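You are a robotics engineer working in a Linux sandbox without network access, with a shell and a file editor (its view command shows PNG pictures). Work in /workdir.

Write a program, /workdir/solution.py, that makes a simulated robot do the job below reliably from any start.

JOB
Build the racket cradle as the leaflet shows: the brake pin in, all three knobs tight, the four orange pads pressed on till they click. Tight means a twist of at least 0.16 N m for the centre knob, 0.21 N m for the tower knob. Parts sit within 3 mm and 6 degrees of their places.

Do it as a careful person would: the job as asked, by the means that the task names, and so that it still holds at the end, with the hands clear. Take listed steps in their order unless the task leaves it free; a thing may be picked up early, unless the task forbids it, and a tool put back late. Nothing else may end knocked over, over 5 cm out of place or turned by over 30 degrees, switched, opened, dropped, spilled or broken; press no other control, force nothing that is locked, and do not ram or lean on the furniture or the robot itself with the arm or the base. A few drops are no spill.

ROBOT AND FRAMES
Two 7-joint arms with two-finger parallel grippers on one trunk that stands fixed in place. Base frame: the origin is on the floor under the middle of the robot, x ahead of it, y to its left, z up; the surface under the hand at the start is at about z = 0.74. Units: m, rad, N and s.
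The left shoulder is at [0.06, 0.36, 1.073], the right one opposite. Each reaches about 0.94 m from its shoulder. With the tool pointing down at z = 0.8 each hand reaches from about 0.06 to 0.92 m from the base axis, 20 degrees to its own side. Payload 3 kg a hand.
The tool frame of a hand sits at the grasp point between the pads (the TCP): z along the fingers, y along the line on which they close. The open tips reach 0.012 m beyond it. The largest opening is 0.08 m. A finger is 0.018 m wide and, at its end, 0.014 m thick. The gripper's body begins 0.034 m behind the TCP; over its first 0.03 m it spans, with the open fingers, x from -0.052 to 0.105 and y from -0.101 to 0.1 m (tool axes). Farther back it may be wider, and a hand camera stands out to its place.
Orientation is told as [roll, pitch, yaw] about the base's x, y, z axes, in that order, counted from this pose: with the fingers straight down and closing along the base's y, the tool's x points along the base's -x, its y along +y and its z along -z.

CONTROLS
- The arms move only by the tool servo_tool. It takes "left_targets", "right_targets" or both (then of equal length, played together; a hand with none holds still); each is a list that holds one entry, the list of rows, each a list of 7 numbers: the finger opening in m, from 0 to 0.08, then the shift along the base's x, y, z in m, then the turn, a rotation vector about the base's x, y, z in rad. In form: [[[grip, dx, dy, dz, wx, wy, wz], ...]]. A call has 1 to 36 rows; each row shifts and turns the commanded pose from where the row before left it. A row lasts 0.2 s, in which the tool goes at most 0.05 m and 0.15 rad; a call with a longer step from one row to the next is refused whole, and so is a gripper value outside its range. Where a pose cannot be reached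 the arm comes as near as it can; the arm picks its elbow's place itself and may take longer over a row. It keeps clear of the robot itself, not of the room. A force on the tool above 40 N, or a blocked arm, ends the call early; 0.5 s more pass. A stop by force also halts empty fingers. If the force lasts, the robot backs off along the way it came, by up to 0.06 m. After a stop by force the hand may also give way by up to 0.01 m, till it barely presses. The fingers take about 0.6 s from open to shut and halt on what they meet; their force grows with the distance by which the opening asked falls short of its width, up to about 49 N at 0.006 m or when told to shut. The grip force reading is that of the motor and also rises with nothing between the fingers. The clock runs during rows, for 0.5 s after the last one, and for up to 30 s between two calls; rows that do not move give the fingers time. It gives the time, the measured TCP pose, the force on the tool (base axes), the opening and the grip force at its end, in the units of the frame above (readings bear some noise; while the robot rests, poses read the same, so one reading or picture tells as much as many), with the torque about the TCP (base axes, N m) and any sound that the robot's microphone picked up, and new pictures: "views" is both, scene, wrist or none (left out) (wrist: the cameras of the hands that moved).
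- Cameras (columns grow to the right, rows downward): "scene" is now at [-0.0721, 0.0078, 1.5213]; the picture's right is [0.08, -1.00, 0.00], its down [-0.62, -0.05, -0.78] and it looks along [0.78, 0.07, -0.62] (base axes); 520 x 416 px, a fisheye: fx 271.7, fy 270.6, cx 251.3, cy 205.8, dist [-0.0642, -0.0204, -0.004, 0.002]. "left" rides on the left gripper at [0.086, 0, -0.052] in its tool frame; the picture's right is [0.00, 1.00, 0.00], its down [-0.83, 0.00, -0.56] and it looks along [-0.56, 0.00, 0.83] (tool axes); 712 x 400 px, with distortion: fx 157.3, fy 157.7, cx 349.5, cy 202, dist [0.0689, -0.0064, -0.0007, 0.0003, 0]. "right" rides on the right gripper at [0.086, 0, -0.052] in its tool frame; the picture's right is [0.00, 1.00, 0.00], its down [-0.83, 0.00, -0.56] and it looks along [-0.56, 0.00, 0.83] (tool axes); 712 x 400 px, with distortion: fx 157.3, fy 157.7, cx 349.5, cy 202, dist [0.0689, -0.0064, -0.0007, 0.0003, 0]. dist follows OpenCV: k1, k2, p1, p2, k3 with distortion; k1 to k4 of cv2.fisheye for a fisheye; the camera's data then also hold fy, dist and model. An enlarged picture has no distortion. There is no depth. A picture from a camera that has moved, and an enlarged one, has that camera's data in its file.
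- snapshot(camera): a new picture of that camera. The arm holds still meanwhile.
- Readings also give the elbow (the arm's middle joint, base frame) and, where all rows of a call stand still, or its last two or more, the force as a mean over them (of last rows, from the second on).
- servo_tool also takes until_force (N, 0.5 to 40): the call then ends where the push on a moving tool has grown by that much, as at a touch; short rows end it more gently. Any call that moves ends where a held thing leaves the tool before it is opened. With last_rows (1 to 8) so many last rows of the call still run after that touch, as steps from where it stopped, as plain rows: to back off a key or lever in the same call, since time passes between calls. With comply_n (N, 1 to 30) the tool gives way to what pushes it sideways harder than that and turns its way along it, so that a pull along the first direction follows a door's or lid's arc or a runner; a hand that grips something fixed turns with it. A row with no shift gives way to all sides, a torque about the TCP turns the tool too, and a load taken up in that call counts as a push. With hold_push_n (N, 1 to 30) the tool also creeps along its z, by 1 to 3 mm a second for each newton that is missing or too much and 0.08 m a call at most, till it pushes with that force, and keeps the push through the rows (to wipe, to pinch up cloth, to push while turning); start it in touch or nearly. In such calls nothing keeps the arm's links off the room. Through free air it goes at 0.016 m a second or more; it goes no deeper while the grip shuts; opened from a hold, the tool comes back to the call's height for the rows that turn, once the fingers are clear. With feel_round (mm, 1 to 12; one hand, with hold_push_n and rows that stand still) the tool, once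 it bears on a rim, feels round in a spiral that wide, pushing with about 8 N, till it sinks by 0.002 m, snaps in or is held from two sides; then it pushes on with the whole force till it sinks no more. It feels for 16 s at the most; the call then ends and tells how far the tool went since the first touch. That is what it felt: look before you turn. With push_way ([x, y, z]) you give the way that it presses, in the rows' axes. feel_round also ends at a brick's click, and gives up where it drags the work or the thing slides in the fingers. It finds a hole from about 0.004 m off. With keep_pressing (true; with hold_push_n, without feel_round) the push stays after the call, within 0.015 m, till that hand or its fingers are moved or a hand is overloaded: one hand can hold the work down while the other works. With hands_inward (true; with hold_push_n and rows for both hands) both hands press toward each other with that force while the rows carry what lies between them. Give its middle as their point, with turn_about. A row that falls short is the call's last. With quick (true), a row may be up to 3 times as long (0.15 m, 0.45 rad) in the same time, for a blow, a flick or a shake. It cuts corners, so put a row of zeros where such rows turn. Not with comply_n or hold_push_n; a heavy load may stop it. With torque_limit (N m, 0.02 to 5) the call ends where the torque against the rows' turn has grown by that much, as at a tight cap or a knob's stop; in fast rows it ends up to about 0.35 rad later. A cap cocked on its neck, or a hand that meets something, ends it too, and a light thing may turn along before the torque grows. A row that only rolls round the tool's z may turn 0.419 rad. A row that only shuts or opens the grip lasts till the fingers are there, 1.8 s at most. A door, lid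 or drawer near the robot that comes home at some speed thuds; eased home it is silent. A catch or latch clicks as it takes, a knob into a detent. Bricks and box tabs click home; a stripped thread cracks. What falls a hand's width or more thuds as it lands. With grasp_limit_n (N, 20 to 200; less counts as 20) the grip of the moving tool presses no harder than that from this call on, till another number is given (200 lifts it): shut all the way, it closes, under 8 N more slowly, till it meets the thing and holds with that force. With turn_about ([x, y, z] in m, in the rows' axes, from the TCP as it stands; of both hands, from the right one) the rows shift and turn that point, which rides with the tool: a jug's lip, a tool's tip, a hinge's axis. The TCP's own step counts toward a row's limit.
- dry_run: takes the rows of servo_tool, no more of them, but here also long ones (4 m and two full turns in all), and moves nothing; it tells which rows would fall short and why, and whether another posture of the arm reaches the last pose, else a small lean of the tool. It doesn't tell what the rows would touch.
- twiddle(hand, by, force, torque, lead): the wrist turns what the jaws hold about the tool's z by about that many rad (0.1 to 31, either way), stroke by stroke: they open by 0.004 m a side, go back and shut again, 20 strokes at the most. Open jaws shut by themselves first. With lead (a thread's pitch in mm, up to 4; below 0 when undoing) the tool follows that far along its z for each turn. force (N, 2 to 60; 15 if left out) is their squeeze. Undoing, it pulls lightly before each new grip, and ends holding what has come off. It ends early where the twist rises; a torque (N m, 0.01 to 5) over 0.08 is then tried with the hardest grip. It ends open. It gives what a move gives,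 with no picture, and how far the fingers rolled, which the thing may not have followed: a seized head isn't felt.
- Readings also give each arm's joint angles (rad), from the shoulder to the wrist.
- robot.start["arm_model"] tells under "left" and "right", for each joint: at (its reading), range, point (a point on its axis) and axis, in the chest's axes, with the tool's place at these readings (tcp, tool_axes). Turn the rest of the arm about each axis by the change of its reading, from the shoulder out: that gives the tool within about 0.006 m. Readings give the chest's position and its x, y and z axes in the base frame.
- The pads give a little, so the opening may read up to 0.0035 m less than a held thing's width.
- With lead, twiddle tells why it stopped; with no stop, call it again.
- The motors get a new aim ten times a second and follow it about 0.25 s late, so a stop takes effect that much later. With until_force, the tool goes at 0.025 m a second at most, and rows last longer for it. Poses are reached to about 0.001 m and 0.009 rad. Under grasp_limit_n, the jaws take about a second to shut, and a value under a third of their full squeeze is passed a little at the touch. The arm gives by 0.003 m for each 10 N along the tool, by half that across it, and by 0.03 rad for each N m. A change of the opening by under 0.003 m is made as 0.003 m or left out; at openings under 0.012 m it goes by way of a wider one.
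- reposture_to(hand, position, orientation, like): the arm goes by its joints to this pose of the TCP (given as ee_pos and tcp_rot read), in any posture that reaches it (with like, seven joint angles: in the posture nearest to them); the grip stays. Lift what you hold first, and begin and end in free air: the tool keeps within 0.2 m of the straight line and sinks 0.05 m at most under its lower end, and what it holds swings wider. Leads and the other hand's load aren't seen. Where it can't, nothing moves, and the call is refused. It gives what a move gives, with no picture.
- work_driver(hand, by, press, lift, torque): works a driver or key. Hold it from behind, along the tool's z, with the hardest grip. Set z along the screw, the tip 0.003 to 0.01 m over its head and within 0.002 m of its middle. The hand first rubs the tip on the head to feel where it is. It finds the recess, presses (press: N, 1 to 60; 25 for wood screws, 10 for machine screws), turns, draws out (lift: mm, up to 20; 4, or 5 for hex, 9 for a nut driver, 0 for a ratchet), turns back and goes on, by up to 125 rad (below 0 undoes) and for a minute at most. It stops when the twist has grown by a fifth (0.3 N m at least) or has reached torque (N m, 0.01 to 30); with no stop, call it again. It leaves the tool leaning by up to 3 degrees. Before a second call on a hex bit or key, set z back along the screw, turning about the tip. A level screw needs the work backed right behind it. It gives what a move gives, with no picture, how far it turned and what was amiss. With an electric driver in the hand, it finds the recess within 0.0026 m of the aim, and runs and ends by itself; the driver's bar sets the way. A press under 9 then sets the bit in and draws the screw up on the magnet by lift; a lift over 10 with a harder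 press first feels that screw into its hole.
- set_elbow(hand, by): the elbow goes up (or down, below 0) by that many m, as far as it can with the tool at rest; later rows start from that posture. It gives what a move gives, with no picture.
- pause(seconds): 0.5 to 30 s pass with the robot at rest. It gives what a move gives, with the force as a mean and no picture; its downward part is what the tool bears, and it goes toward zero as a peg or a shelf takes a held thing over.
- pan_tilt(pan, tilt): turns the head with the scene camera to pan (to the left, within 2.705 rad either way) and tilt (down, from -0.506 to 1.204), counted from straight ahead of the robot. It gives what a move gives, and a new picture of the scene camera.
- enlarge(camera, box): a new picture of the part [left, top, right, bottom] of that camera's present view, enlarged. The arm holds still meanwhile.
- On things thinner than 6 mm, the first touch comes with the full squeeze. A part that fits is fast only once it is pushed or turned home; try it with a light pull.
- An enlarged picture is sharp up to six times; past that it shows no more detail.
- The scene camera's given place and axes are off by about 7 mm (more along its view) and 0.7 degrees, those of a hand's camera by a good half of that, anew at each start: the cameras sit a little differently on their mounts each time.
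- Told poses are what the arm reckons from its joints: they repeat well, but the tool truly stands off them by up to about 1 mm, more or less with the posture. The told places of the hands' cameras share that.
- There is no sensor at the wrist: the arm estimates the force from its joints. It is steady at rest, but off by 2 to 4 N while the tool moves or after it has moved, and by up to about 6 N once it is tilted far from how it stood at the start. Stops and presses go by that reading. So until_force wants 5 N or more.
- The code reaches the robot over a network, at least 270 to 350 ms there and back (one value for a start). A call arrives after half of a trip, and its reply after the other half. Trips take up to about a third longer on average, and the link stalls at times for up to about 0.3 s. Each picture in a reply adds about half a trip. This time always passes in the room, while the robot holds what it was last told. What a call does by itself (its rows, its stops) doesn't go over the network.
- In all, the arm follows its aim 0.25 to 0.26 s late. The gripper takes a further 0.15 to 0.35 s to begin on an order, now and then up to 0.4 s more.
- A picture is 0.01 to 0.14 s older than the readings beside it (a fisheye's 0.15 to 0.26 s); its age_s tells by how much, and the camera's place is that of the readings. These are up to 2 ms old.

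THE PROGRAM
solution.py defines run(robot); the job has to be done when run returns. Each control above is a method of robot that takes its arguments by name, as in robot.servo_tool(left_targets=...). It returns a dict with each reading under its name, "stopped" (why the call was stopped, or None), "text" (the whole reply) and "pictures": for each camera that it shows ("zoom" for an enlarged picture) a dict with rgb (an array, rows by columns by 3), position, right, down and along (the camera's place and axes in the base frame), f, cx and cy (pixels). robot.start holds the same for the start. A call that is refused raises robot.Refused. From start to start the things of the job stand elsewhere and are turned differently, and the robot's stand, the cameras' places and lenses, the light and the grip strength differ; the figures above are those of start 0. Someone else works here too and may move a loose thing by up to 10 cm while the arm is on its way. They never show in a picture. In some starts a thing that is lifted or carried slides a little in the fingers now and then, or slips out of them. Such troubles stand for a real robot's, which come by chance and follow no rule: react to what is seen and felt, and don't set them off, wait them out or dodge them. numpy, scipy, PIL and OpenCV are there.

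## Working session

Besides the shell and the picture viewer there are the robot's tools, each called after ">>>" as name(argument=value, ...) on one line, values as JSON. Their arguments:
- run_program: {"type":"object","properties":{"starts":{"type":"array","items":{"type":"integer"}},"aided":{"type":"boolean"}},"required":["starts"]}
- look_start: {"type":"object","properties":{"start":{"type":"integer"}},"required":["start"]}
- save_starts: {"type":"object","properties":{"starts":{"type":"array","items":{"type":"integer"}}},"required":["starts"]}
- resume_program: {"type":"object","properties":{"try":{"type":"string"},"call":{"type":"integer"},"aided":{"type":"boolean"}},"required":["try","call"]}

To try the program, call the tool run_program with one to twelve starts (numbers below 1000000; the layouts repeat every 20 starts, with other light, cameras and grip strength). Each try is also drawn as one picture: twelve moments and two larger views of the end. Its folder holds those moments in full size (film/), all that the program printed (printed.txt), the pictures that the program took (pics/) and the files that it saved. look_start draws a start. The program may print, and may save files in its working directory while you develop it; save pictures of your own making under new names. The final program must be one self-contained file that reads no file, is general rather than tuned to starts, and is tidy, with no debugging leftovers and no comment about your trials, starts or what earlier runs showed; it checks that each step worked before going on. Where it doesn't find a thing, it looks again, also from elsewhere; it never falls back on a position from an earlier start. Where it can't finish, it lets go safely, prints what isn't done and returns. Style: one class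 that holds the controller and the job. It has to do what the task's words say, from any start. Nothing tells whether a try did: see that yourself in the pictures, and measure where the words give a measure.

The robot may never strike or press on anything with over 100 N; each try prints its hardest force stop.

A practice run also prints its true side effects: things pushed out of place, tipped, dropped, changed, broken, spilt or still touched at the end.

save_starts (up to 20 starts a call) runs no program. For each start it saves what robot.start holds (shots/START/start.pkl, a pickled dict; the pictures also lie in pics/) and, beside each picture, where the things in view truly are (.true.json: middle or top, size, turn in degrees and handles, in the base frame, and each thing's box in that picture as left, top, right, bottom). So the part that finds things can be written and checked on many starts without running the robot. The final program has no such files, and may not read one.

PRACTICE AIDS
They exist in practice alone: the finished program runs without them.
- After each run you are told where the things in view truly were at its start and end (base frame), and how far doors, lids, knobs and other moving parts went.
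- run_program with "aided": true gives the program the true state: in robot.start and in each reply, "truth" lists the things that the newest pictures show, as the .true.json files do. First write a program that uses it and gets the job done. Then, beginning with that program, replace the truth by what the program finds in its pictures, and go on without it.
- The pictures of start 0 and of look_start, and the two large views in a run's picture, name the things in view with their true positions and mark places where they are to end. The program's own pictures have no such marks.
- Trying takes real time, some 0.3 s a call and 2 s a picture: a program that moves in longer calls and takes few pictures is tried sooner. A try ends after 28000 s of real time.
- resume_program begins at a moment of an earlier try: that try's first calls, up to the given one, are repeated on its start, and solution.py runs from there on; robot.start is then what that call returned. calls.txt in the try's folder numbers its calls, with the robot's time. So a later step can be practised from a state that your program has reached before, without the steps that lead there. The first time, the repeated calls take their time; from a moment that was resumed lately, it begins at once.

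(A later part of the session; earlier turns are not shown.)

```bash
cd /workdir && cat src/e_reach.py; ls runs/042_start129/pics | head -40; ls runs/042_start129/pics | wc -l
```

```text
# ----------------------------------------------------------------------------- reach and clearance

CELL = 2.0
MAP_CORNER = np.array([-300.0, -900.0])
MAP_SIZE = (800, 950)
BLOCKED = 3000.0


def arm_chain(model, start):
    chest = frame(np.array(start['chest position']) * 1000, np.array(start['chest axes']).T)
    axes = unit(np.array(model['axis']) @ chest[:3, :3].T)
    skew = np.cross(np.eye(3), axes[:, None])
    tool = frame(np.array(model['tcp']) * 1000, Rotation.from_matrix(np.array(model['tool_axes']).T).as_matrix())
    return Record(zero=np.array(model['at']), limits=np.array(model['range']), axes=axes, skew=skew,
                  square=skew @ skew, points=apply(chest, np.array(model['point']) * 1000), tool=chest @ tool)


def forward(chain, joints):
    """The tool's pose, and a point on each joint's axis with its direction."""
    angles = (joints - chain.zero)[:, None, None]
    turns = np.eye(3) + np.sin(angles) * chain.skew + (1 - np.cos(angles)) * chain.square
    matrix, shift, points, axes = np.eye(3), np.zeros(3), np.zeros((7, 3)), np.zeros((7, 3))
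    for i in range(7):
        points[i], axes[i] = matrix @ chain.points[i] + shift, matrix @ chain.axes[i]
        matrix = matrix @ turns[i]
        shift = points[i] - matrix @ chain.points[i]
    return frame(shift, matrix) @ chain.tool, points, axes


def posture_of(chain, joints):
    tool, points, axes = forward(chain, joints)
    return Record(joints=joints, tool=tool, points=points, axes=axes)


def solve(chain, joints, pose, spare, free=np.ones(7)):
    """The posture that reaches a pose with the least motion of the free joints, or None if it is near a limit."""
    for _ in range(12):
        posture = posture_of(chain, joints)
        turn = pose[:3, :3] @ posture.tool[:3, :3].T
        miss = np.r_[(pose - posture.tool)[:3, 3] / 1000, (turn - turn.T)[[2, 0, 1], [1, 2, 0]] / 2]
        if np.abs(miss).max() < 1e-3:
            room = np.ptp(chain.limits, axis=1) / 2 - np.abs(joints - chain.limits.mean(1))
            return posture if min(room.min(), joints[3] - 0.55) > spare else None
        levers = posture.tool[:3, 3] - posture.points
        slopes = np.hstack([cross(posture.axes, levers) / 1000, posture.axes]) * free[:, None]
        step = slopes @ np.linalg.solve(slopes.T @ slopes + 1e-4 * np.eye(6), miss)
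        joints = joints + step / max(1, np.abs(step).max() / 0.5)
    return None


def elbow_up(chain, pose, spare=0.12):
    """The posture that reaches a pose with the elbow straight above the line from shoulder to wrist, or None."""
    way = pose[:3, 3] - 207 * pose[:3, 2] - chain.points[1]
    bearing, middle = np.arctan2(way[1], way[0]), chain.limits[6].mean()
    roll = (np.arctan2(-pose[0, 1], pose[1, 1]) - bearing) * np.sign(chain.axes[6, 2])
    roll = (roll - middle + np.pi) % (2 * np.pi) - np.pi + middle
    guess = np.array([bearing * np.sign(chain.axes[0, 2]), 0.2, 0, 2, 0, 1, roll])
    return solve(chain, guess, pose, spare, np.arange(7) != 2)


def follow(chain, joints, poses):
    """The postures in which the arm goes through the poses by itself, or None if it can't."""
    postures = []
    for pose in poses:
        postures.append(solve(chain, postures[-1].joints if postures else joints, pose, 0.02))
        if not postures[-1]:
            return None
    return postures


def poses_between(start, end, step=48.0, turn=0.145):
    shift, spin = (end - start)[:3, 3], rotvec(end[:3, :3] @ start[:3, :3].T)
    count = max(1, int(np.ceil(max(norm(shift) / step, norm(spin) / turn))))
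    return [frame(start[:3, 3] + share * shift, rot(*share * spin) @ start[:3, :3])
            for share in np.arange(1, count + 1) / count]


def raised(pose, level):
    return shifted(pose, max(0, level - pose[2, 3]) * UP)


def tool_axes(yaw, tilt=0.0):
    """The tool turned about the vertical; a positive tilt lowers its camera and lifts its fingers."""
    return rot(0, 0, yaw) @ rot(0, -tilt, 0) @ FINGERS_DOWN


def slant(tools):
    return np.arccos(np.clip(-tools[..., 2, 2], -1, 1))


def stretch(chain, tools):
    """The distance from the shoulder to the wrist."""
    to_flange = tools[..., :3, 3] - 207 * tools[..., :3, 2] - chain.points[1]
    along = (to_flange * tools[..., :3, 2]).sum(-1)
    return np.hypot(along, np.sqrt(np.maximum(norm(to_flange) ** 2 - along ** 2, 0)) - 88)


def box_points(x, y, z, pitch=7.0):
    """Points all over the faces of a box."""
    low, high = np.transpose([x, y, z])
    ticks = [np.linspace(a, b, int(np.ceil((b - a) / pitch)) + 1) for a, b in zip(low, high)]
    points = np.stack(np.meshgrid(*ticks), -1).reshape(-1, 3)
    return points[((points == low) | (points == high)).any(1)]


PALM = np.vstack([box_points((-21, 21), (-102, 102), (-43, -36)), box_points((-31, 31), (-102, 102), (-100, -58), 11),
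                  box_points((-54, -34), (-19, 19), (-84, -45), 10), box_points((30, 90), (-10, 10), (-80, -60), 10),
                  box_points((76, 108), (-14, 14), (-76, -45), 9), box_points((-45, 45), (-45, 45), (-170, -105), 22)])
FINGER = np.vstack([box_points((-9, 9), (0, 14.2), (-7, 12), 5), box_points((-10, 10), (6, 20.5), (-17, -16), 5),
                    box_points((-10.5, 10.5), (9, 26.5), (-26, -25), 6)])
HAND_CORNERS = np.vstack([box_points((-31, 31), (-102, 102), (-100, -36), 110),
                          box_points((80, 108), (-14, 14), (-76, -45), 40)])
BALL = 58 * np.vstack([np.c_[circle(np.cos(dip), count=count), np.full(count, -np.sin(dip))]
                       for dip, count in ((0, 24), (0.68, 20), (0.98, 14), (1.25, 8), (QUARTER_TURN, 1))])


def hand_points(*openings):
    fingers = [(FINGER + (0, opening / 2, 0)) * (1, side, 1) for opening in openings for side in (-1, 1)]
    return np.vstack([PALM] + fingers)


def link_points(posture):
    """Points on the arm's underside and flanks; the elbow is broad, and the forearm bows toward the robot's middle."""
    upper_arm, elbow, wrist, flange = posture.points[[2, 3, 5, 6]]
    inward = posture.axes[5] * posture.axes[0, 2]
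    middles = [upper_arm] + [flange - back * posture.tool[:3, 2] for back in (15, 80, 135)]
    middles += [wrist + share * (elbow - wrist) + bow * inward
                for share, bow in ((0, 0), (0, 75), (0.18, 70), (0.36, 40), (0.5, 0), (0.75, 0), (1, 0))]
    middles += [elbow + side * posture.axes[3] for side in (-55, 55)]
    return (np.array(middles)[:, None] + BALL).reshape(-1, 3)


def height_map(things):
    """The height of the highest surface over each cell of the table."""
    ground = np.full(MAP_SIZE, TABLE, np.float32)
    for thing in things:
        for solid in thing.shape.solids:
            corners = apply(thing.pose, solid.corners)
            cells = np.clip((corners[:, :2] - MAP_CORNER) / CELL, 0, np.array(MAP_SIZE) - 2)
            low, high = cells.min(0).astype(int), cells.max(0).astype(int) + 2
            mask = cv2.fillConvexPoly(np.zeros(high - low, np.uint8),
                                      cv2.convexHull(((cells - low)[:, ::-1] * 8).astype(np.int32)), 1, cv2.LINE_8, 3)
            spots = (np.argwhere(mask) + low) * CELL + MAP_CORNER - thing.pose[:2, 3]
            normals = solid.normals @ thing.pose[:3, :3].T
            roof = normals[:, 2] > 0.2
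            tops = thing.pose[2, 3] + ((solid.offsets[roof] - spots @ normals[roof, :2].T) / normals[roof, 2]).min(1)
            window = ground[low[0]:high[0], low[1]:high[1]]
            window[mask > 0] = np.maximum(window[mask > 0], np.minimum(tops, corners[:, 2].max()))
    return ground


def widened(ground, margin):
    size = 2 * round(margin / CELL) + 1
    return cv2.dilate(ground, np.ones((size, size), np.uint8))


def under(ground, points):
    cells = np.clip(np.rint((points[:, :2] - MAP_CORNER) / CELL).astype(int), 0, np.array(MAP_SIZE) - 1)
    return ground[cells[:, 0], cells[:, 1]]


def overlap(ground, points):
    """How far the points would have to rise to be clear of everything under them."""
    return float((under(ground, points) - points[:, 2]).max())


def slides_freely(thing, place, ground, turn):
    """Tells whether a thing can slide straight to a place, checked in steps of the given turn at most."""
    return all(overlap(ground, apply(pose, thing.shape.skin)) < 1
               for pose in poses_between(thing.pose, place, 10, turn))


def alike(one, other):
    """Tells whether two poses are turned much the same way, and stand about above one another."""
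    return norm((one - other)[:2, 3]) < 30 and np.abs(one - other)[:3, :3].max() < 0.25


# ---------------------------------------------------------------------------------- grips and seats

# The leaflet's steps in their order: the part, the number of the step whose part carries it, and its seat on that.
STEPS = [('base', None, None), ('ring', 0, frame(40 * Z)), ('bar', 0, frame(49 * Z)), ('pin', 0, frame((55, 0, 22))),
         ('centre knob', 0, frame(61 * Z))]
STEPS += [(kind, 2, frame(axes=rot(0, 0, yaw)) @ frame((x, 0, z)))
          for kind, x, z in (('block', 149, 12), ('arm', 160, 62), ('support', 160, 72), ('tower knob', 160, 84))
          for yaw in (0, HALF_TURN)]
STEPS += [('pad', arm, frame((-66.4, y, 40.6))) for arm in (7, 8) for y in (-88.5, 88.5)]

# Where a part can be held, best first: the point, the line on which the fingers close (None: any diameter), the width.
HOLDS = {'ring': [((0, 0, 4.5), None, 46)],
         'bar': [((0, 0, 6), Y, 45), ((-25, 0, 6), Y, 45), ((25, 0, 6), Y, 45)],
         'pin': [((0, 0, z), None, 18) for z in (49, 53, 44)] + [((0, 0, z), None, 8) for z in (24, 16)],
         'centre knob': [((0, 0, 12), None, 38)],
         'tower knob': [((0, 0, 12), None, 32)],
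         'block': [((0, 0, z), axis, width) for z in (47, 25, 3) for axis, width in ((Y, 32), (X, 46))]
         + [((0, 0, 25), Z, 50)],
         'arm': [((-10, 0, 5), X, 48), ((3, 0, 5), Y, 40)],
         'support': [((-10, 0, 6), Y, 26), ((0, 0, 6), Y, 26), ((-50, 0, 42), Y, 17), ((-20.5, 0, 6), X, 69),
                     ((-20.5, 0, 12), X, 69), ((-11, 0, 6), Z, 12)],
         'pad': [((0, 0, 16), None, 24), ((0, 0, 20), None, 24)]}
# Further holds that only serve to move a part about on the table.
SPARE_HOLDS = {'pin': [((0, 0, 28.5), Z, 57), ((0, 0, 8), None, 8)], 'pad': [((0, 0, 13.5), Z, 27)],
               'arm': [((10, 0, 4), Y, 40)] + [((-66.4, side * 88.5, 28), None, 12) for side in (-1, 1)],
               'ring': [((0, 0, 4.5), Z, 9)], 'centre knob': [((0, 0, 9), Z, 18)], 'tower knob': [((0, 0, 9), Z, 18)]}
BOSS_HOLDS = [((0, 0, 40), None, 47)]
ROD_HOLDS = [((side * 149.5, 0, 70), X, 29) for side in (-1, 1)]

# Heights above its seat: where a part meets its rod, below which it is surely on, where it stops short of the seat
# until it is screwed or pressed on; and how much sooner than that it may be let go, to slide down by itself.
FITS = {kind: Record(entry=entry, on=on, short=short, slack=slack) for kind, (entry, on, short, slack) in {
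    'ring': (39, 14, 0, 3), 'bar': (30, 6, 0, 1), 'pin': (39, 19, 0, 15), 'centre knob': (18, 12, 6, 3),
    'block': (89, 25, 0, 14), 'arm': (39, 15, 0, 4), 'support': (29, 8.5, 0, 6), 'tower knob': (17, 12.5, 7, 3),
    'pad': (15.5, 8, 3, 3)}.items()}
# Where the fingertips press a part home, and how wide they stand open to straddle its rods.
PRESSES = {'ring': ((0, 0, 9), 25), 'bar': ((0, 0, 12), 25), 'pin': ((0, 0, 57), 0), 'block': ((0, 0, 50), 21),
           'arm': ((-11, 0, 10), 22), 'support': ((-11, 0, 12), 18), 'pad': ((0, 0, 27), 0)}
# These overhang the block, and may tip forward on their rods until the tower knob clamps them.
TIPPING = ('arm', 'support')
KNOBS = ('centre knob', 'tower knob')
SOFT = ('pad',)


def is_round(kind):
    return HOLDS[kind][0][1] is None


def likenesses(kind):
    """The turns that leave a part looking the same."""
    count = 24 if is_round(kind) else 2 if kind in ('bar', 'block') else 1
    turns = [frame(axes=rot(0, 0, 2 * np.pi * i / count)) for i in range(count)]
    if kind in ('ring', 'block'):
        turns += [turned(turn, (HALF_TURN, 0, 0), SHAPES[kind].middle) for turn in turns]
    return np.array(turns)


def all_holds(kind):
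    return HOLDS[kind] + SPARE_HOLDS.get(kind, [])


def grips_of(part, holds, ground):
    """The tool poses in which the hand has room to take the part from above, each with a cost."""
    own = height_map([part])
    maps = [(extra, gap, np.maximum(widened(ground, margin), widened(own, 2)), widened(ground, margin))
            for extra, gap, margin in ((0, 7, 5), (0.6, 5, 2), (1.6, 3.2, 2))]
    grips = []
    for rank, (point, axis, width) in enumerate(holds):
        if axis is not None:
            lines = [part.pose[:3, :3] @ axis]
        elif 0.25 < lean(part.pose) < HALF_TURN - 0.25:
            lines = [unit(cross(part.pose[:3, 2], UP))]
        else:
            lines = [part.pose[:3, :3] @ rot(0, 0, np.pi * i / 12) @ X for i in range(12)]
        hands = {gap: (hand_points(min(80, width + 2 * gap)), hand_points(width)[len(PALM):]) for _, gap, *_ in maps}
        for line in [side * line for line in lines if abs(line[2]) < 0.3 for side in (-1, 1)]:
            down = downward(line)
            square = np.arctan2(cross(down, -part.pose[:3, 2]) @ line, -down @ part.pose[:3, 2])
            for tilt in (square if abs(square) < 0.8 else 0, *np.outer((-1, 1), (0.2, 0.4, 0.55, 0.7, 0.82)).ravel()):
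                along = rot(*tilt * line) @ down
                tool = frame(apply(part.pose, point), np.column_stack([cross(line, along), line, along]))
                for extra, gap, with_part, without in maps:
                    opened, shut = hands[gap]
                    lack = max(overlap(with_part, apply(tool, opened)), overlap(without, apply(tool, shut)))
                    rise = max(0, 1.2 + lack)
                    if rise < 9.6 * np.cos(tilt) + 8 * abs(np.sin(tilt)):
                        grips.append(Record(tool=shifted(tool, rise * UP), width=width, point=np.array(point, float),
                                            opening=min(80, width + 2 * gap),
                                            cost=0.25 * rank + extra + 0.04 * rise + 1.5 * abs(tilt)))
                        break
    return grips


000_left.json
000_left.png
000_right.json
000_right.png
000_scene.json
000_scene.png
003_zoom.json
003_zoom.png
008_zoom.json
008_zoom.png
012_zoom.json
012_zoom.png
016_zoom.json
016_zoom.png
020_zoom.json
020_zoom.png
024_zoom.json
024_zoom.png
028_zoom.json
028_zoom.png
032_zoom.json
032_zoom.png
035_zoom.json
035_zoom.png
040_zoom.json
040_zoom.png
044_zoom.json
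044_zoom.png
047_zoom.json
047_zoom.png
051_zoom.json
051_zoom.png
054_zoom.json
054_zoom.png
059_zoom.json
059_zoom.png
065_zoom.json
065_zoom.png
069_zoom.json
069_zoom.png
370
```

```bash
cd /workdir && cat dev/appendix.py; cat dev/st.py; cat dev/sheet.py | head -20; ls runs/042_start129/pics/*_zoom.png | head -40 | tr '\n' ' '
```

```text
# ---- development appendix (not part of the final program)
import functools, os, pickle, time, traceback
STOP_AFTER = None
LOG = open('log.txt', 'w')
DEPTH = [0]


def say(*a):
    print('  ' * DEPTH[0] + ' '.join(str(x) for x in a), file=LOG, flush=True)


def ps(T):
    R = T[:3, :3]
    return '(%.1f %.1f %.1f | yaw %.1f lean %.1f)' % (*T[:3, 3], np.degrees(np.arctan2(R[1, 0], R[0, 0])), np.degrees(lean(T)))


def ts(T):
    R = T[:3, :3]
    return '(%.1f %.1f %.1f | yaw %.1f slant %.1f)' % (*T[:3, 3], np.degrees(np.arctan2(-R[0, 1], R[1, 1])), np.degrees(slant(T)))


def short(x):
    if isinstance(x, Record):
        if hasattr(x, 'chain'): return x.name
        if hasattr(x, 'kind'): return '%s%s s%.2f' % (x.kind, ps(x.pose), getattr(x, 'score', 0))
        if hasattr(x, 'grip'): return 'plan[%s c%.2f take%s w%d o%d early%.1f seat%s]' % (x.hand.name, x.cost, ts(x.grip.tool), x.grip.width, x.grip.opening, x.early, ps(x.seat))
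        return 'rec'
    if isinstance(x, np.ndarray):
        return (ts(x) if x[2, 2] < -0.3 else ps(x)) if x.shape == (4, 4) else str(np.round(x, 1).tolist()) if x.size < 7 else 'arr%s' % (x.shape,)
    if isinstance(x, (float, np.floating)): return '%.2f' % x
    if isinstance(x, (list, tuple)): return '[' + ', '.join(short(y) for y in x[:5]) + ']'
    if callable(x): return 'fn'
    return str(x)


def draw(v, things, scale=1):
    im = np.ascontiguousarray((255 * (v.rgb / 255) ** .75).astype(np.uint8)[:, :, ::-1])
    for t in things:
        E = visible_edges(v, t, things)
        if not len(E): continue
        m = match_edges(v, t.pose, E, 2)
        for u, w, d in zip(m.pixels, m.weight, m.miss):
            cv2.circle(im, tuple(int(x) for x in u * 16), 14, (255, 255, 0) if w > .2 and abs(d) < 1.2 else (255, 0, 255), -1, cv2.LINE_AA, 4)
    return im


class Dev(CradleBuilder):
    count = 0
    pending = None
    usual = set('clock|chest position|chest axes|head pan, tilt'.split('|')) | {a + b for a in ('left_', 'right_') for b in 'ee_pos|tcp_rot|force|torque|gripper_width|grip_force|joint angles|elbow'.split('|')}
    shots = []

    def __init__(self, robot):
        if robot.start['clock'] > 1:
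            self.robot, self.readings = robot, dict(robot.start)
        else:
            super().__init__(robot)

    def flush(self):
        if self.pending:
            v, tag = self.pending
            held = [copied(h.held, pose=v.screens[0].pose @ h.grasp) for h in self.hands if h.held and h.name == v.hand]
            rec = dict(told=v.told, n=v.n, tag=tag, hand=v.hand, mount=inverse(v.told) @ v.pose, tool=v.screens[0].pose, width=v.width, tint=v.tint, call=v.call, truth=v.truth,
                       things=[(t.kind, t.pose.copy(), t.score, bool(t.carrier)) for t in self.things], held=[(t.kind, t.pose) for t in held], bounds=self.bounds)
            self.shots.append(rec)
            pickle.dump(self.shots, open('shots.pkl', 'wb'))
            self.pending = None

    def call(self, control, **a):
        self.flush()
        Dev.count += 1
        try:
            r = super().call(control, **a)
        except Exception as e:
            say('#%d' % Dev.count, control, 'REFUSED', e)
            raise
        self.last = r
        if control not in ('enlarge', 'pause'):
            n = a.get('hand') or ('left' if 'left_targets' in a else 'right')
            h = self.left if n == 'left' else self.right
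            rows = a.get(n + '_targets', [[]])[0]
            opts = {k: v for k, v in a.items() if not k.endswith('targets') and k not in ('hand', 'like', 'position', 'orientation')}
            extra = [l for l in r['text'].split('\n') if l.strip() and (l.split(':')[0] not in self.usual) and not l.startswith(('truth', 'stopped')) and 'joints allow' not in l and 'mean force' not in l and 'stops so far' not in l and not l.startswith('hardest press')]
            say('#%d t%.0f' % (Dev.count, r['clock']), control[:7], n[0], len(rows), opts or '', ts(self.tool(h)), 'w%.1f' % self.width(h),
                'F%s' % np.round(r[n + '_force']).astype(int).tolist(), 'Tz%.2f' % r[n + '_torque'][2], 'q3 %.2f ey%.0f' % (r[n + '_joint angles'][2], r[n + '_elbow'][1] * 1000), (r['stopped'] or '').replace('the force on the tool changed by as much as was asked', 'TOUCH').split('; the commanded')[0], ' | '.join(extra)[:400])
        return r

    def picture(self, hand, *a, **k):
        v = super().picture(hand, *a, **k)
        v.n, v.hand, v.width, v.tint, v.call, v.truth = len(self.shots), hand.name, self.width(hand), hand.tint, Dev.count, self.last.get('truth')
        tag = '/'.join(f.name for f in traceback.extract_stack() if f.name not in ('wrapped', 'picture', 'run', 'build', 'look', 'mount', 'insist', 'attempt', 'assemble') and 'solution' in f.filename)
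        self.pending = v, tag
        say('#%d picture %d' % (Dev.count, v.n), tag)
        if v.truth:
            now = {(t['name'].split()[-1], tuple(np.round(np.array(t['centre']) * 1000).astype(int).tolist()), int(t['yaw']), int(t['tilt'])) for t in v.truth if 'centre' in t}
            if getattr(Dev, 'truths', None) and now - Dev.truths: say('TRUE', '; '.join('%s %s y%d t%d' % t for t in now - Dev.truths))
            Dev.truths = getattr(Dev, 'truths', set()) | now
        return v

    def mount(self, kind, *a, **k):
        self.flush()
        n = sum(bool(t.carrier) for t in self.things)
        state = {k: v for k, v in vars(self).items() if k not in ('robot', 'last', 'pending')}
        state['readings'] = {k: v for k, v in self.readings.items() if k not in ('pictures', 'truth')}
        pickle.dump(state, open('state_%04d.pkl' % Dev.count, 'wb'))
        say('=== STEP', n, kind, 'resume at call', Dev.count, 'cpu %.0f' % time.process_time())
        if STOP_AFTER is not None and n >= STOP_AFTER:
            raise LookupError('dev stop')
        return super().mount(kind, *a, **k)

    def survey(self):
        if self.robot.start['clock'] > 1:
            import glob
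            def miss(f):
                r = pickle.load(open(f, 'rb'))['readings']
                return sum(np.abs(np.subtract(r[k], self.robot.start[k])).sum() for k in ('left_joint angles', 'right_joint angles')) + abs(r['clock'] - self.robot.start['clock']) / 1000
            RESUME = min(glob.glob('/workdir/runs/*_%s/state_*.pkl' % os.getcwd().split('_')[-1])[::-1], key=miss)
            say('resumed from', RESUME, miss(RESUME))
            self.last_seen, self.blanks = {k: [] for k in PARTS}, {k: [] for k in PARTS}
            vars(self).update(pickle.load(open(RESUME, 'rb')))
            self.readings.update(self.robot.start)
            Dev.count = int(RESUME[-8:-4])
            for t in self.things: t.shape = SHAPES[t.kind]
            for h in self.hands: h.bias = getattr(h, 'bias', np.zeros(3))
            self.clicks = 0
            for t in self.things:
                if t.kind in TIPPING and t.carrier and getattr(t, 'seat', None) is None:
                    x = np.sign(apply(inverse(t.carrier.pose), t.pose[:3, 3])[0])
                    t.seat = frame((160 * x, 0, 62 if t.kind == 'arm' else 72), rot(0, 0, 0 if x > 0 else np.pi))
            for t in self.of('tower knob'):
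                if t.carrier: self.flatten(t)
            return
        super().survey()
        for h in self.hands: say('mount', h.name, np.round(h.mount[:3, 3], 2), np.round(rotvec(h.mount[:3, :3]) * 1000, 1), h.tint)
        say('bounds', self.bounds.round().tolist())
        for t in self.things: say('  found', short(t))


def traced(name):
    f = getattr(Dev, name)

    @functools.wraps(f)
    def wrapped(self, *a, **k):
        say('>', name, *[short(x) for x in a])
        DEPTH[0] += 1
        t = time.process_time()
        try:
            r = f(self, *a, **k)
        except Exception as e:
            say('!', type(e).__name__, e)
            raise
        finally:
            DEPTH[0] -= 1
        after = [short(x) for x in a if isinstance(x, Record) and hasattr(x, 'kind')] if name in AFTER else []
        if name == 'measure_grasp': after = [ps(self.tool(a[0]) @ a[0].grasp), 'in tool', np.round(a[0].grasp[:3, 3], 2), np.round(np.degrees(rotvec(a[0].grasp[:3, :3] @ FINGERS_DOWN)), 1), 'bias', np.round(a[0].bias, 1)]
        if name == 'gauge_grasp': after = ['bias', np.round(a[0].bias, 2), 'in tool', np.round(a[0].grasp[:3, 3], 2)]
        if r is not None or after or time.process_time() - t > 1:
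            say('<', name, '' if r is None else short(r), *after, 'cpu %.1f' % (time.process_time() - t) if time.process_time() - t > 1 else '')
        return r
    setattr(Dev, name, wrapped)


AFTER = ('inspect', 'track', 'height_over', 'take')
QUIET = set('insist askew missing credible sure take_tint assemble attempt foreseen touches outlets plan viewpoint access cost_of in_reach free_places withdraw arrive draw_up check_hold has_room reaches legs route swing_to call tool joints width play move feel_down lift jaws ground posture_for outline_points routes picture hand_near of loose without effort new_hand carry_along steps build travel look flush survey free_spots'.split())
for _name in [n for n in dir(CradleBuilder) if not n.startswith('_') and n not in QUIET and callable(getattr(CradleBuilder, n)) and not isinstance(vars(CradleBuilder).get(n), staticmethod)]:
    traced(_name)


def run(robot):
    dev = Dev(robot)
    try:
        dev.build()
    except Exception:
        say(traceback.format_exc())
        print(traceback.format_exc()[-700:])
    dev.flush()
    for t in dev.things: say('  end', short(t))
    import resource
    print('calls', Dev.count, 'clock %.0f' % dev.readings['clock'], 'cpu %.0f' % time.process_time(), 'MB', resource.getrusage(0).ru_maxrss // 1000)
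"""offline: load a pickled state into a builder with a fake robot: c=state('014_start0',80)"""
exec(open('/workdir/dev/t12.py').read().split("if __name__")[0])
exec(open('/workdir/dev/appendix.py').read().split('def draw')[0].replace("open('log.txt', 'w')","sys.stdout"))
def state(run,call):
    R=Fake(int(run.split('start')[1])%20); c=CradleBuilder(R); vars(c).update(pickle.load(open('/workdir/runs/%s/state_%04d.pkl'%(run,call),'rb')))
    for t in c.things: t.shape=SHAPES[t.kind]
    for h in c.hands: R.q[h.name]=c.joints(h); R.ch[h.name]=h.chain
    return c
import sys
from PIL import Image, ImageDraw
def sheet(files,out,cols=2,scale=1.0):
    ims=[Image.open(f).convert('RGB') for f in files]
    w=int(max(i.width for i in ims)*scale);h=int(max(i.height for i in ims)*scale)
    rows=(len(ims)+cols-1)//cols
    W=Image.new('RGB',(w*cols,h*rows))
    for k,(im,f) in enumerate(zip(ims,files)):
        im=im.resize((int(im.width*scale),int(im.height*scale)),Image.LANCZOS)
        ImageDraw.Draw(im).text((2,2),f.split('/')[-1],fill=(255,0,255))
        W.paste(im,((k%cols)*w,(k//cols)*h))
    W.save(out)
if __name__=='__main__':
    sheet(sys.argv[4:],sys.argv[1],int(sys.argv[2]),float(sys.argv[3]))
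runs/042_start129/pics/003_zoom.png runs/042_start129/pics/008_zoom.png runs/042_start129/pics/012_zoom.png runs/042_start129/pics/016_zoom.png runs/042_start129/pics/020_zoom.png runs/042_start129/pics/024_zoom.png runs/042_start129/pics/028_zoom.png runs/042_start129/pics/032_zoom.png runs/042_start129/pics/035_zoom.png runs/042_start129/pics/040_zoom.png runs/042_start129/pics/044_zoom.png runs/042_start129/pics/047_zoom.png runs/042_start129/pics/051_zoom.png runs/042_start129/pics/054_zoom.png runs/042_start129/pics/059_zoom.png runs/042_start129/pics/065_zoom.png runs/042_start129/pics/069_zoom.png runs/042_start129/pics/072_zoom.png runs/042_start129/pics/076_zoom.png runs/042_start129/pics/079_zoom.png runs/042_start129/pics/084_zoom.png runs/042_start129/pics/090_zoom.png runs/042_start129/pics/096_zoom.png runs/042_start129/pics/100_zoom.png runs/042_start129/pics/110_zoom.png runs/042_start129/pics/114_zoom.png runs/042_start129/pics/119_zoom.png runs/042_start129/pics/122_zoom.png runs/042_start129/pics/126_zoom.png runs/042_start129/pics/131_zoom.png runs/042_start129/pics/137_zoom.png runs/042_start129/pics/140_zoom.png runs/042_start129/pics/150_zoom.png runs/042_start129/pics/153_zoom.png runs/042_start129/pics/158_zoom.png runs/042_start129/pics/161_zoom.png runs/042_start129/pics/165_zoom.png runs/042_start129/pics/170_zoom.png runs/042_start129/pics/176_zoom.png runs/042_start129/pics/179_zoom.png 
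```

```bash
cd /workdir && export OMP_NUM_THREADS=1 OPENBLAS_NUM_THREADS=1 && python dev/sheet.py /tmp/a.png 3 0.6 $(ls runs/042_start129/pics/*_zoom.png | sed -n 7,24p) && python dev/sim.py 9 0 v | head -40
```

```text
step 0 ring
    put pad(482.7 -127.9 748.0 | yaw -8.7 lean 0.1) s0.80 right (479.1 -244.6 748.0 | yaw 15.0 lean 0.0)
    take pad(482.7 -127.9 748.0 | yaw -8.7 lean 0.1) s0.80 plan[right c0.18 take(482.7 -128.0 764.0 | yaw 36.3 slant 0.1) w24 o38 early0.0 seat(479.1 -244.6 748.0 | yaw 15.0 lean 0.0)]
    take ring(702.0 -203.6 748.1 | yaw -0.9 lean 0.2) s0.80 plan[right c1.06 take(702.0 -203.7 762.9 | yaw -45.9 slant 11.5) w46 o60 early0.0 seat(518.3 30.2 780.0 | yaw 89.5 lean 0.0)]
step 1 bar
    take bar(726.6 121.1 740.1 | yaw 100.1 lean 0.1) s0.80 plan[left c0.61 take(726.6 121.1 753.3 | yaw -79.9 slant 0.1) w45 o59 early0.0 seat(518.3 30.2 789.0 | yaw 89.5 lean 0.0)]
step 2 pin
    drag bar(518.3 30.2 789.0 | yaw 102.9 lean 0.0) s0.80 plan[left c0.56 take(518.3 30.2 802.2 | yaw -77.1 slant 0.0) w45 o59 early0.0 seat(518.3 30.2 789.0 | yaw 89.5 lean 0.0)]
    take bar(518.3 30.2 789.0 | yaw 102.9 lean 0.0) s0.80 plan[left c0.56 take(518.3 30.2 802.2 | yaw -77.1 slant 0.0) w45 o59 early0.0 seat(518.3 30.2 789.0 | yaw 89.5 lean 0.0)]
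    take pin(701.9 -269.7 748.0 | yaw -7.2 lean 0.4) s0.80 plan[right c0.32 take(702.0 -269.4 797.0 | yaw 7.8 slant 0.4) w18 o32 early3.2 seat(517.8 -24.8 762.0 | yaw 14.5 lean 0.0)]
step 3 centre knob
    take centre knob(701.8 -138.3 748.1 | yaw 1.4 lean 0.3) s0.80 plan[right c0.12 take(701.8 -138.3 761.4 | yaw 16.4 slant 0.3) w38 o52 early0.0 seat(518.3 30.2 807.0 | yaw 14.5 lean 0.0)]
step 4 block
    take block(638.4 -156.5 748.1 | yaw 58.9 lean 0.3) s0.80 plan[right c0.84 take(638.2 -156.5 795.1 | yaw 58.9 slant 0.3) w32 o46 early7.2 seat(519.6 179.2 801.0 | yaw 89.5 lean 0.0)]
step 5 block
    take block(614.6 -302.5 748.1 | yaw 106.7 lean 0.4) s0.80 plan[right c0.97 take(614.3 -302.5 795.1 | yaw 16.7 slant 0.4) w46 o60 early7.2 seat(517.0 -118.8 801.0 | yaw 89.5 lean 0.0)]
step 6 arm
    take arm(625.7 446.8 748.0 | yaw 1.8 lean 0.2) s0.80 plan[left c0.79 take(615.7 446.5 761.3 | yaw -88.2 slant 0.2) w48 o62 early0.0 seat(519.7 190.2 851.0 | yaw 89.5 lean 0.0)]
step 7 arm
    take arm(741.7 452.1 748.2 | yaw 1.9 lean 0.4) s0.80 plan[left c0.88 take(744.7 452.2 761.4 | yaw 1.9 slant 0.4) w40 o54 early0.0 seat(516.9 -129.8 851.0 | yaw -90.5 lean 0.0)]
step 8 support
    take support(513.8 413.3 748.0 | yaw -48.2 lean 0.1) s0.80 plan[left c0.97 take(507.1 420.7 761.3 | yaw -48.2 slant 0.1) w26 o40 early0.0 seat(519.7 190.2 861.0 | yaw 89.5 lean 0.0)]
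step 9 support
    take support(498.0 538.8 739.6 | yaw -52.2 lean 0.5) s0.80 plan[left c0.91 take(467.3 578.0 781.8 | yaw -52.2 slant 0.5) w17 o31 early0.0 seat(516.9 -129.8 861.0 | yaw -90.5 lean 0.0)]
step 10 tower knob
    take tower knob(617.0 -232.5 748.0 | yaw 13.2 lean 0.1) s0.80 plan[right c0.12 take(617.0 -232.6 761.3 | yaw 13.2 slant 0.1) w32 o46 early0.0 seat(519.7 190.2 880.0 | yaw 44.5 lean 0.0)]
step 11 tower knob
    take tower knob(577.0 -154.9 748.1 | yaw 11.1 lean 0.5) s0.80 plan[right c1.44 take(576.9 -155.0 764.1 | yaw 116.1 slant 22.9) w32 o46 early0.0 seat(516.9 -129.8 880.0 | yaw -75.5 lean 0.0)]
step 12 pad
    take pad(535.0 -215.1 748.0 | yaw -16.7 lean 0.0) s0.80 plan[right c0.14 take(535.0 -215.1 764.0 | yaw 58.3 slant 0.0) w24 o38 early0.0 seat(607.6 123.1 894.6 | yaw -30.5 lean 0.0)]
step 13 pad
    take pad(479.7 -245.4 748.0 | yaw 15.2 lean 0.1) s0.80 plan[right c0.14 take(479.7 -245.4 764.0 | yaw 60.2 slant 0.1) w24 o38 early0.0 seat(430.6 124.6 894.6 | yaw 14.5 lean 0.0)]
step 14 pad
    take pad(501.2 -287.6 748.0 | yaw -1.7 lean 0.1) s0.80 plan[right c0.07 take(501.2 -287.6 764.0 | yaw 13.3 slant 0.1) w24 o38 early0.0 seat(429.0 -62.6 894.6 | yaw 14.5 lean 0.0)]
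step 15 pad
    take pad(482.6 -180.6 748.0 | yaw -9.7 lean 0.1) s0.80 plan[right c0.99 take(482.6 -180.6 764.0 | yaw 50.3 slant 22.9) w24 o38 early0.0 seat(606.0 -64.1 894.6 | yaw -30.5 lean 0.0)]
The cradle is built.
9/0 ok cpu35 calls[422, 23] puts101  {'step 0 ring': 1, '    put pad(482.7 -127.9 748.0 | yaw -8.7 lean 0.1) s0.80 right (479.1 -244.6 748.0 | yaw 15.0 lean 0.0)': 1, '    take pad(482.7 -127.9 748.0 | yaw -8.7 lean 0.1) s0.80 plan[right c0.18 take(482.7 -128.0 764.0 | yaw 36.3 slant 0.1) w24 o38 early0.0 seat(479.1 -244.6 748.0 | yaw 15.0 lean 0.0)]': 1, '    take ring(702.0 -203.6 748.1 | yaw -0.9 lean 0.2) s0.80 p
1 of 1
```

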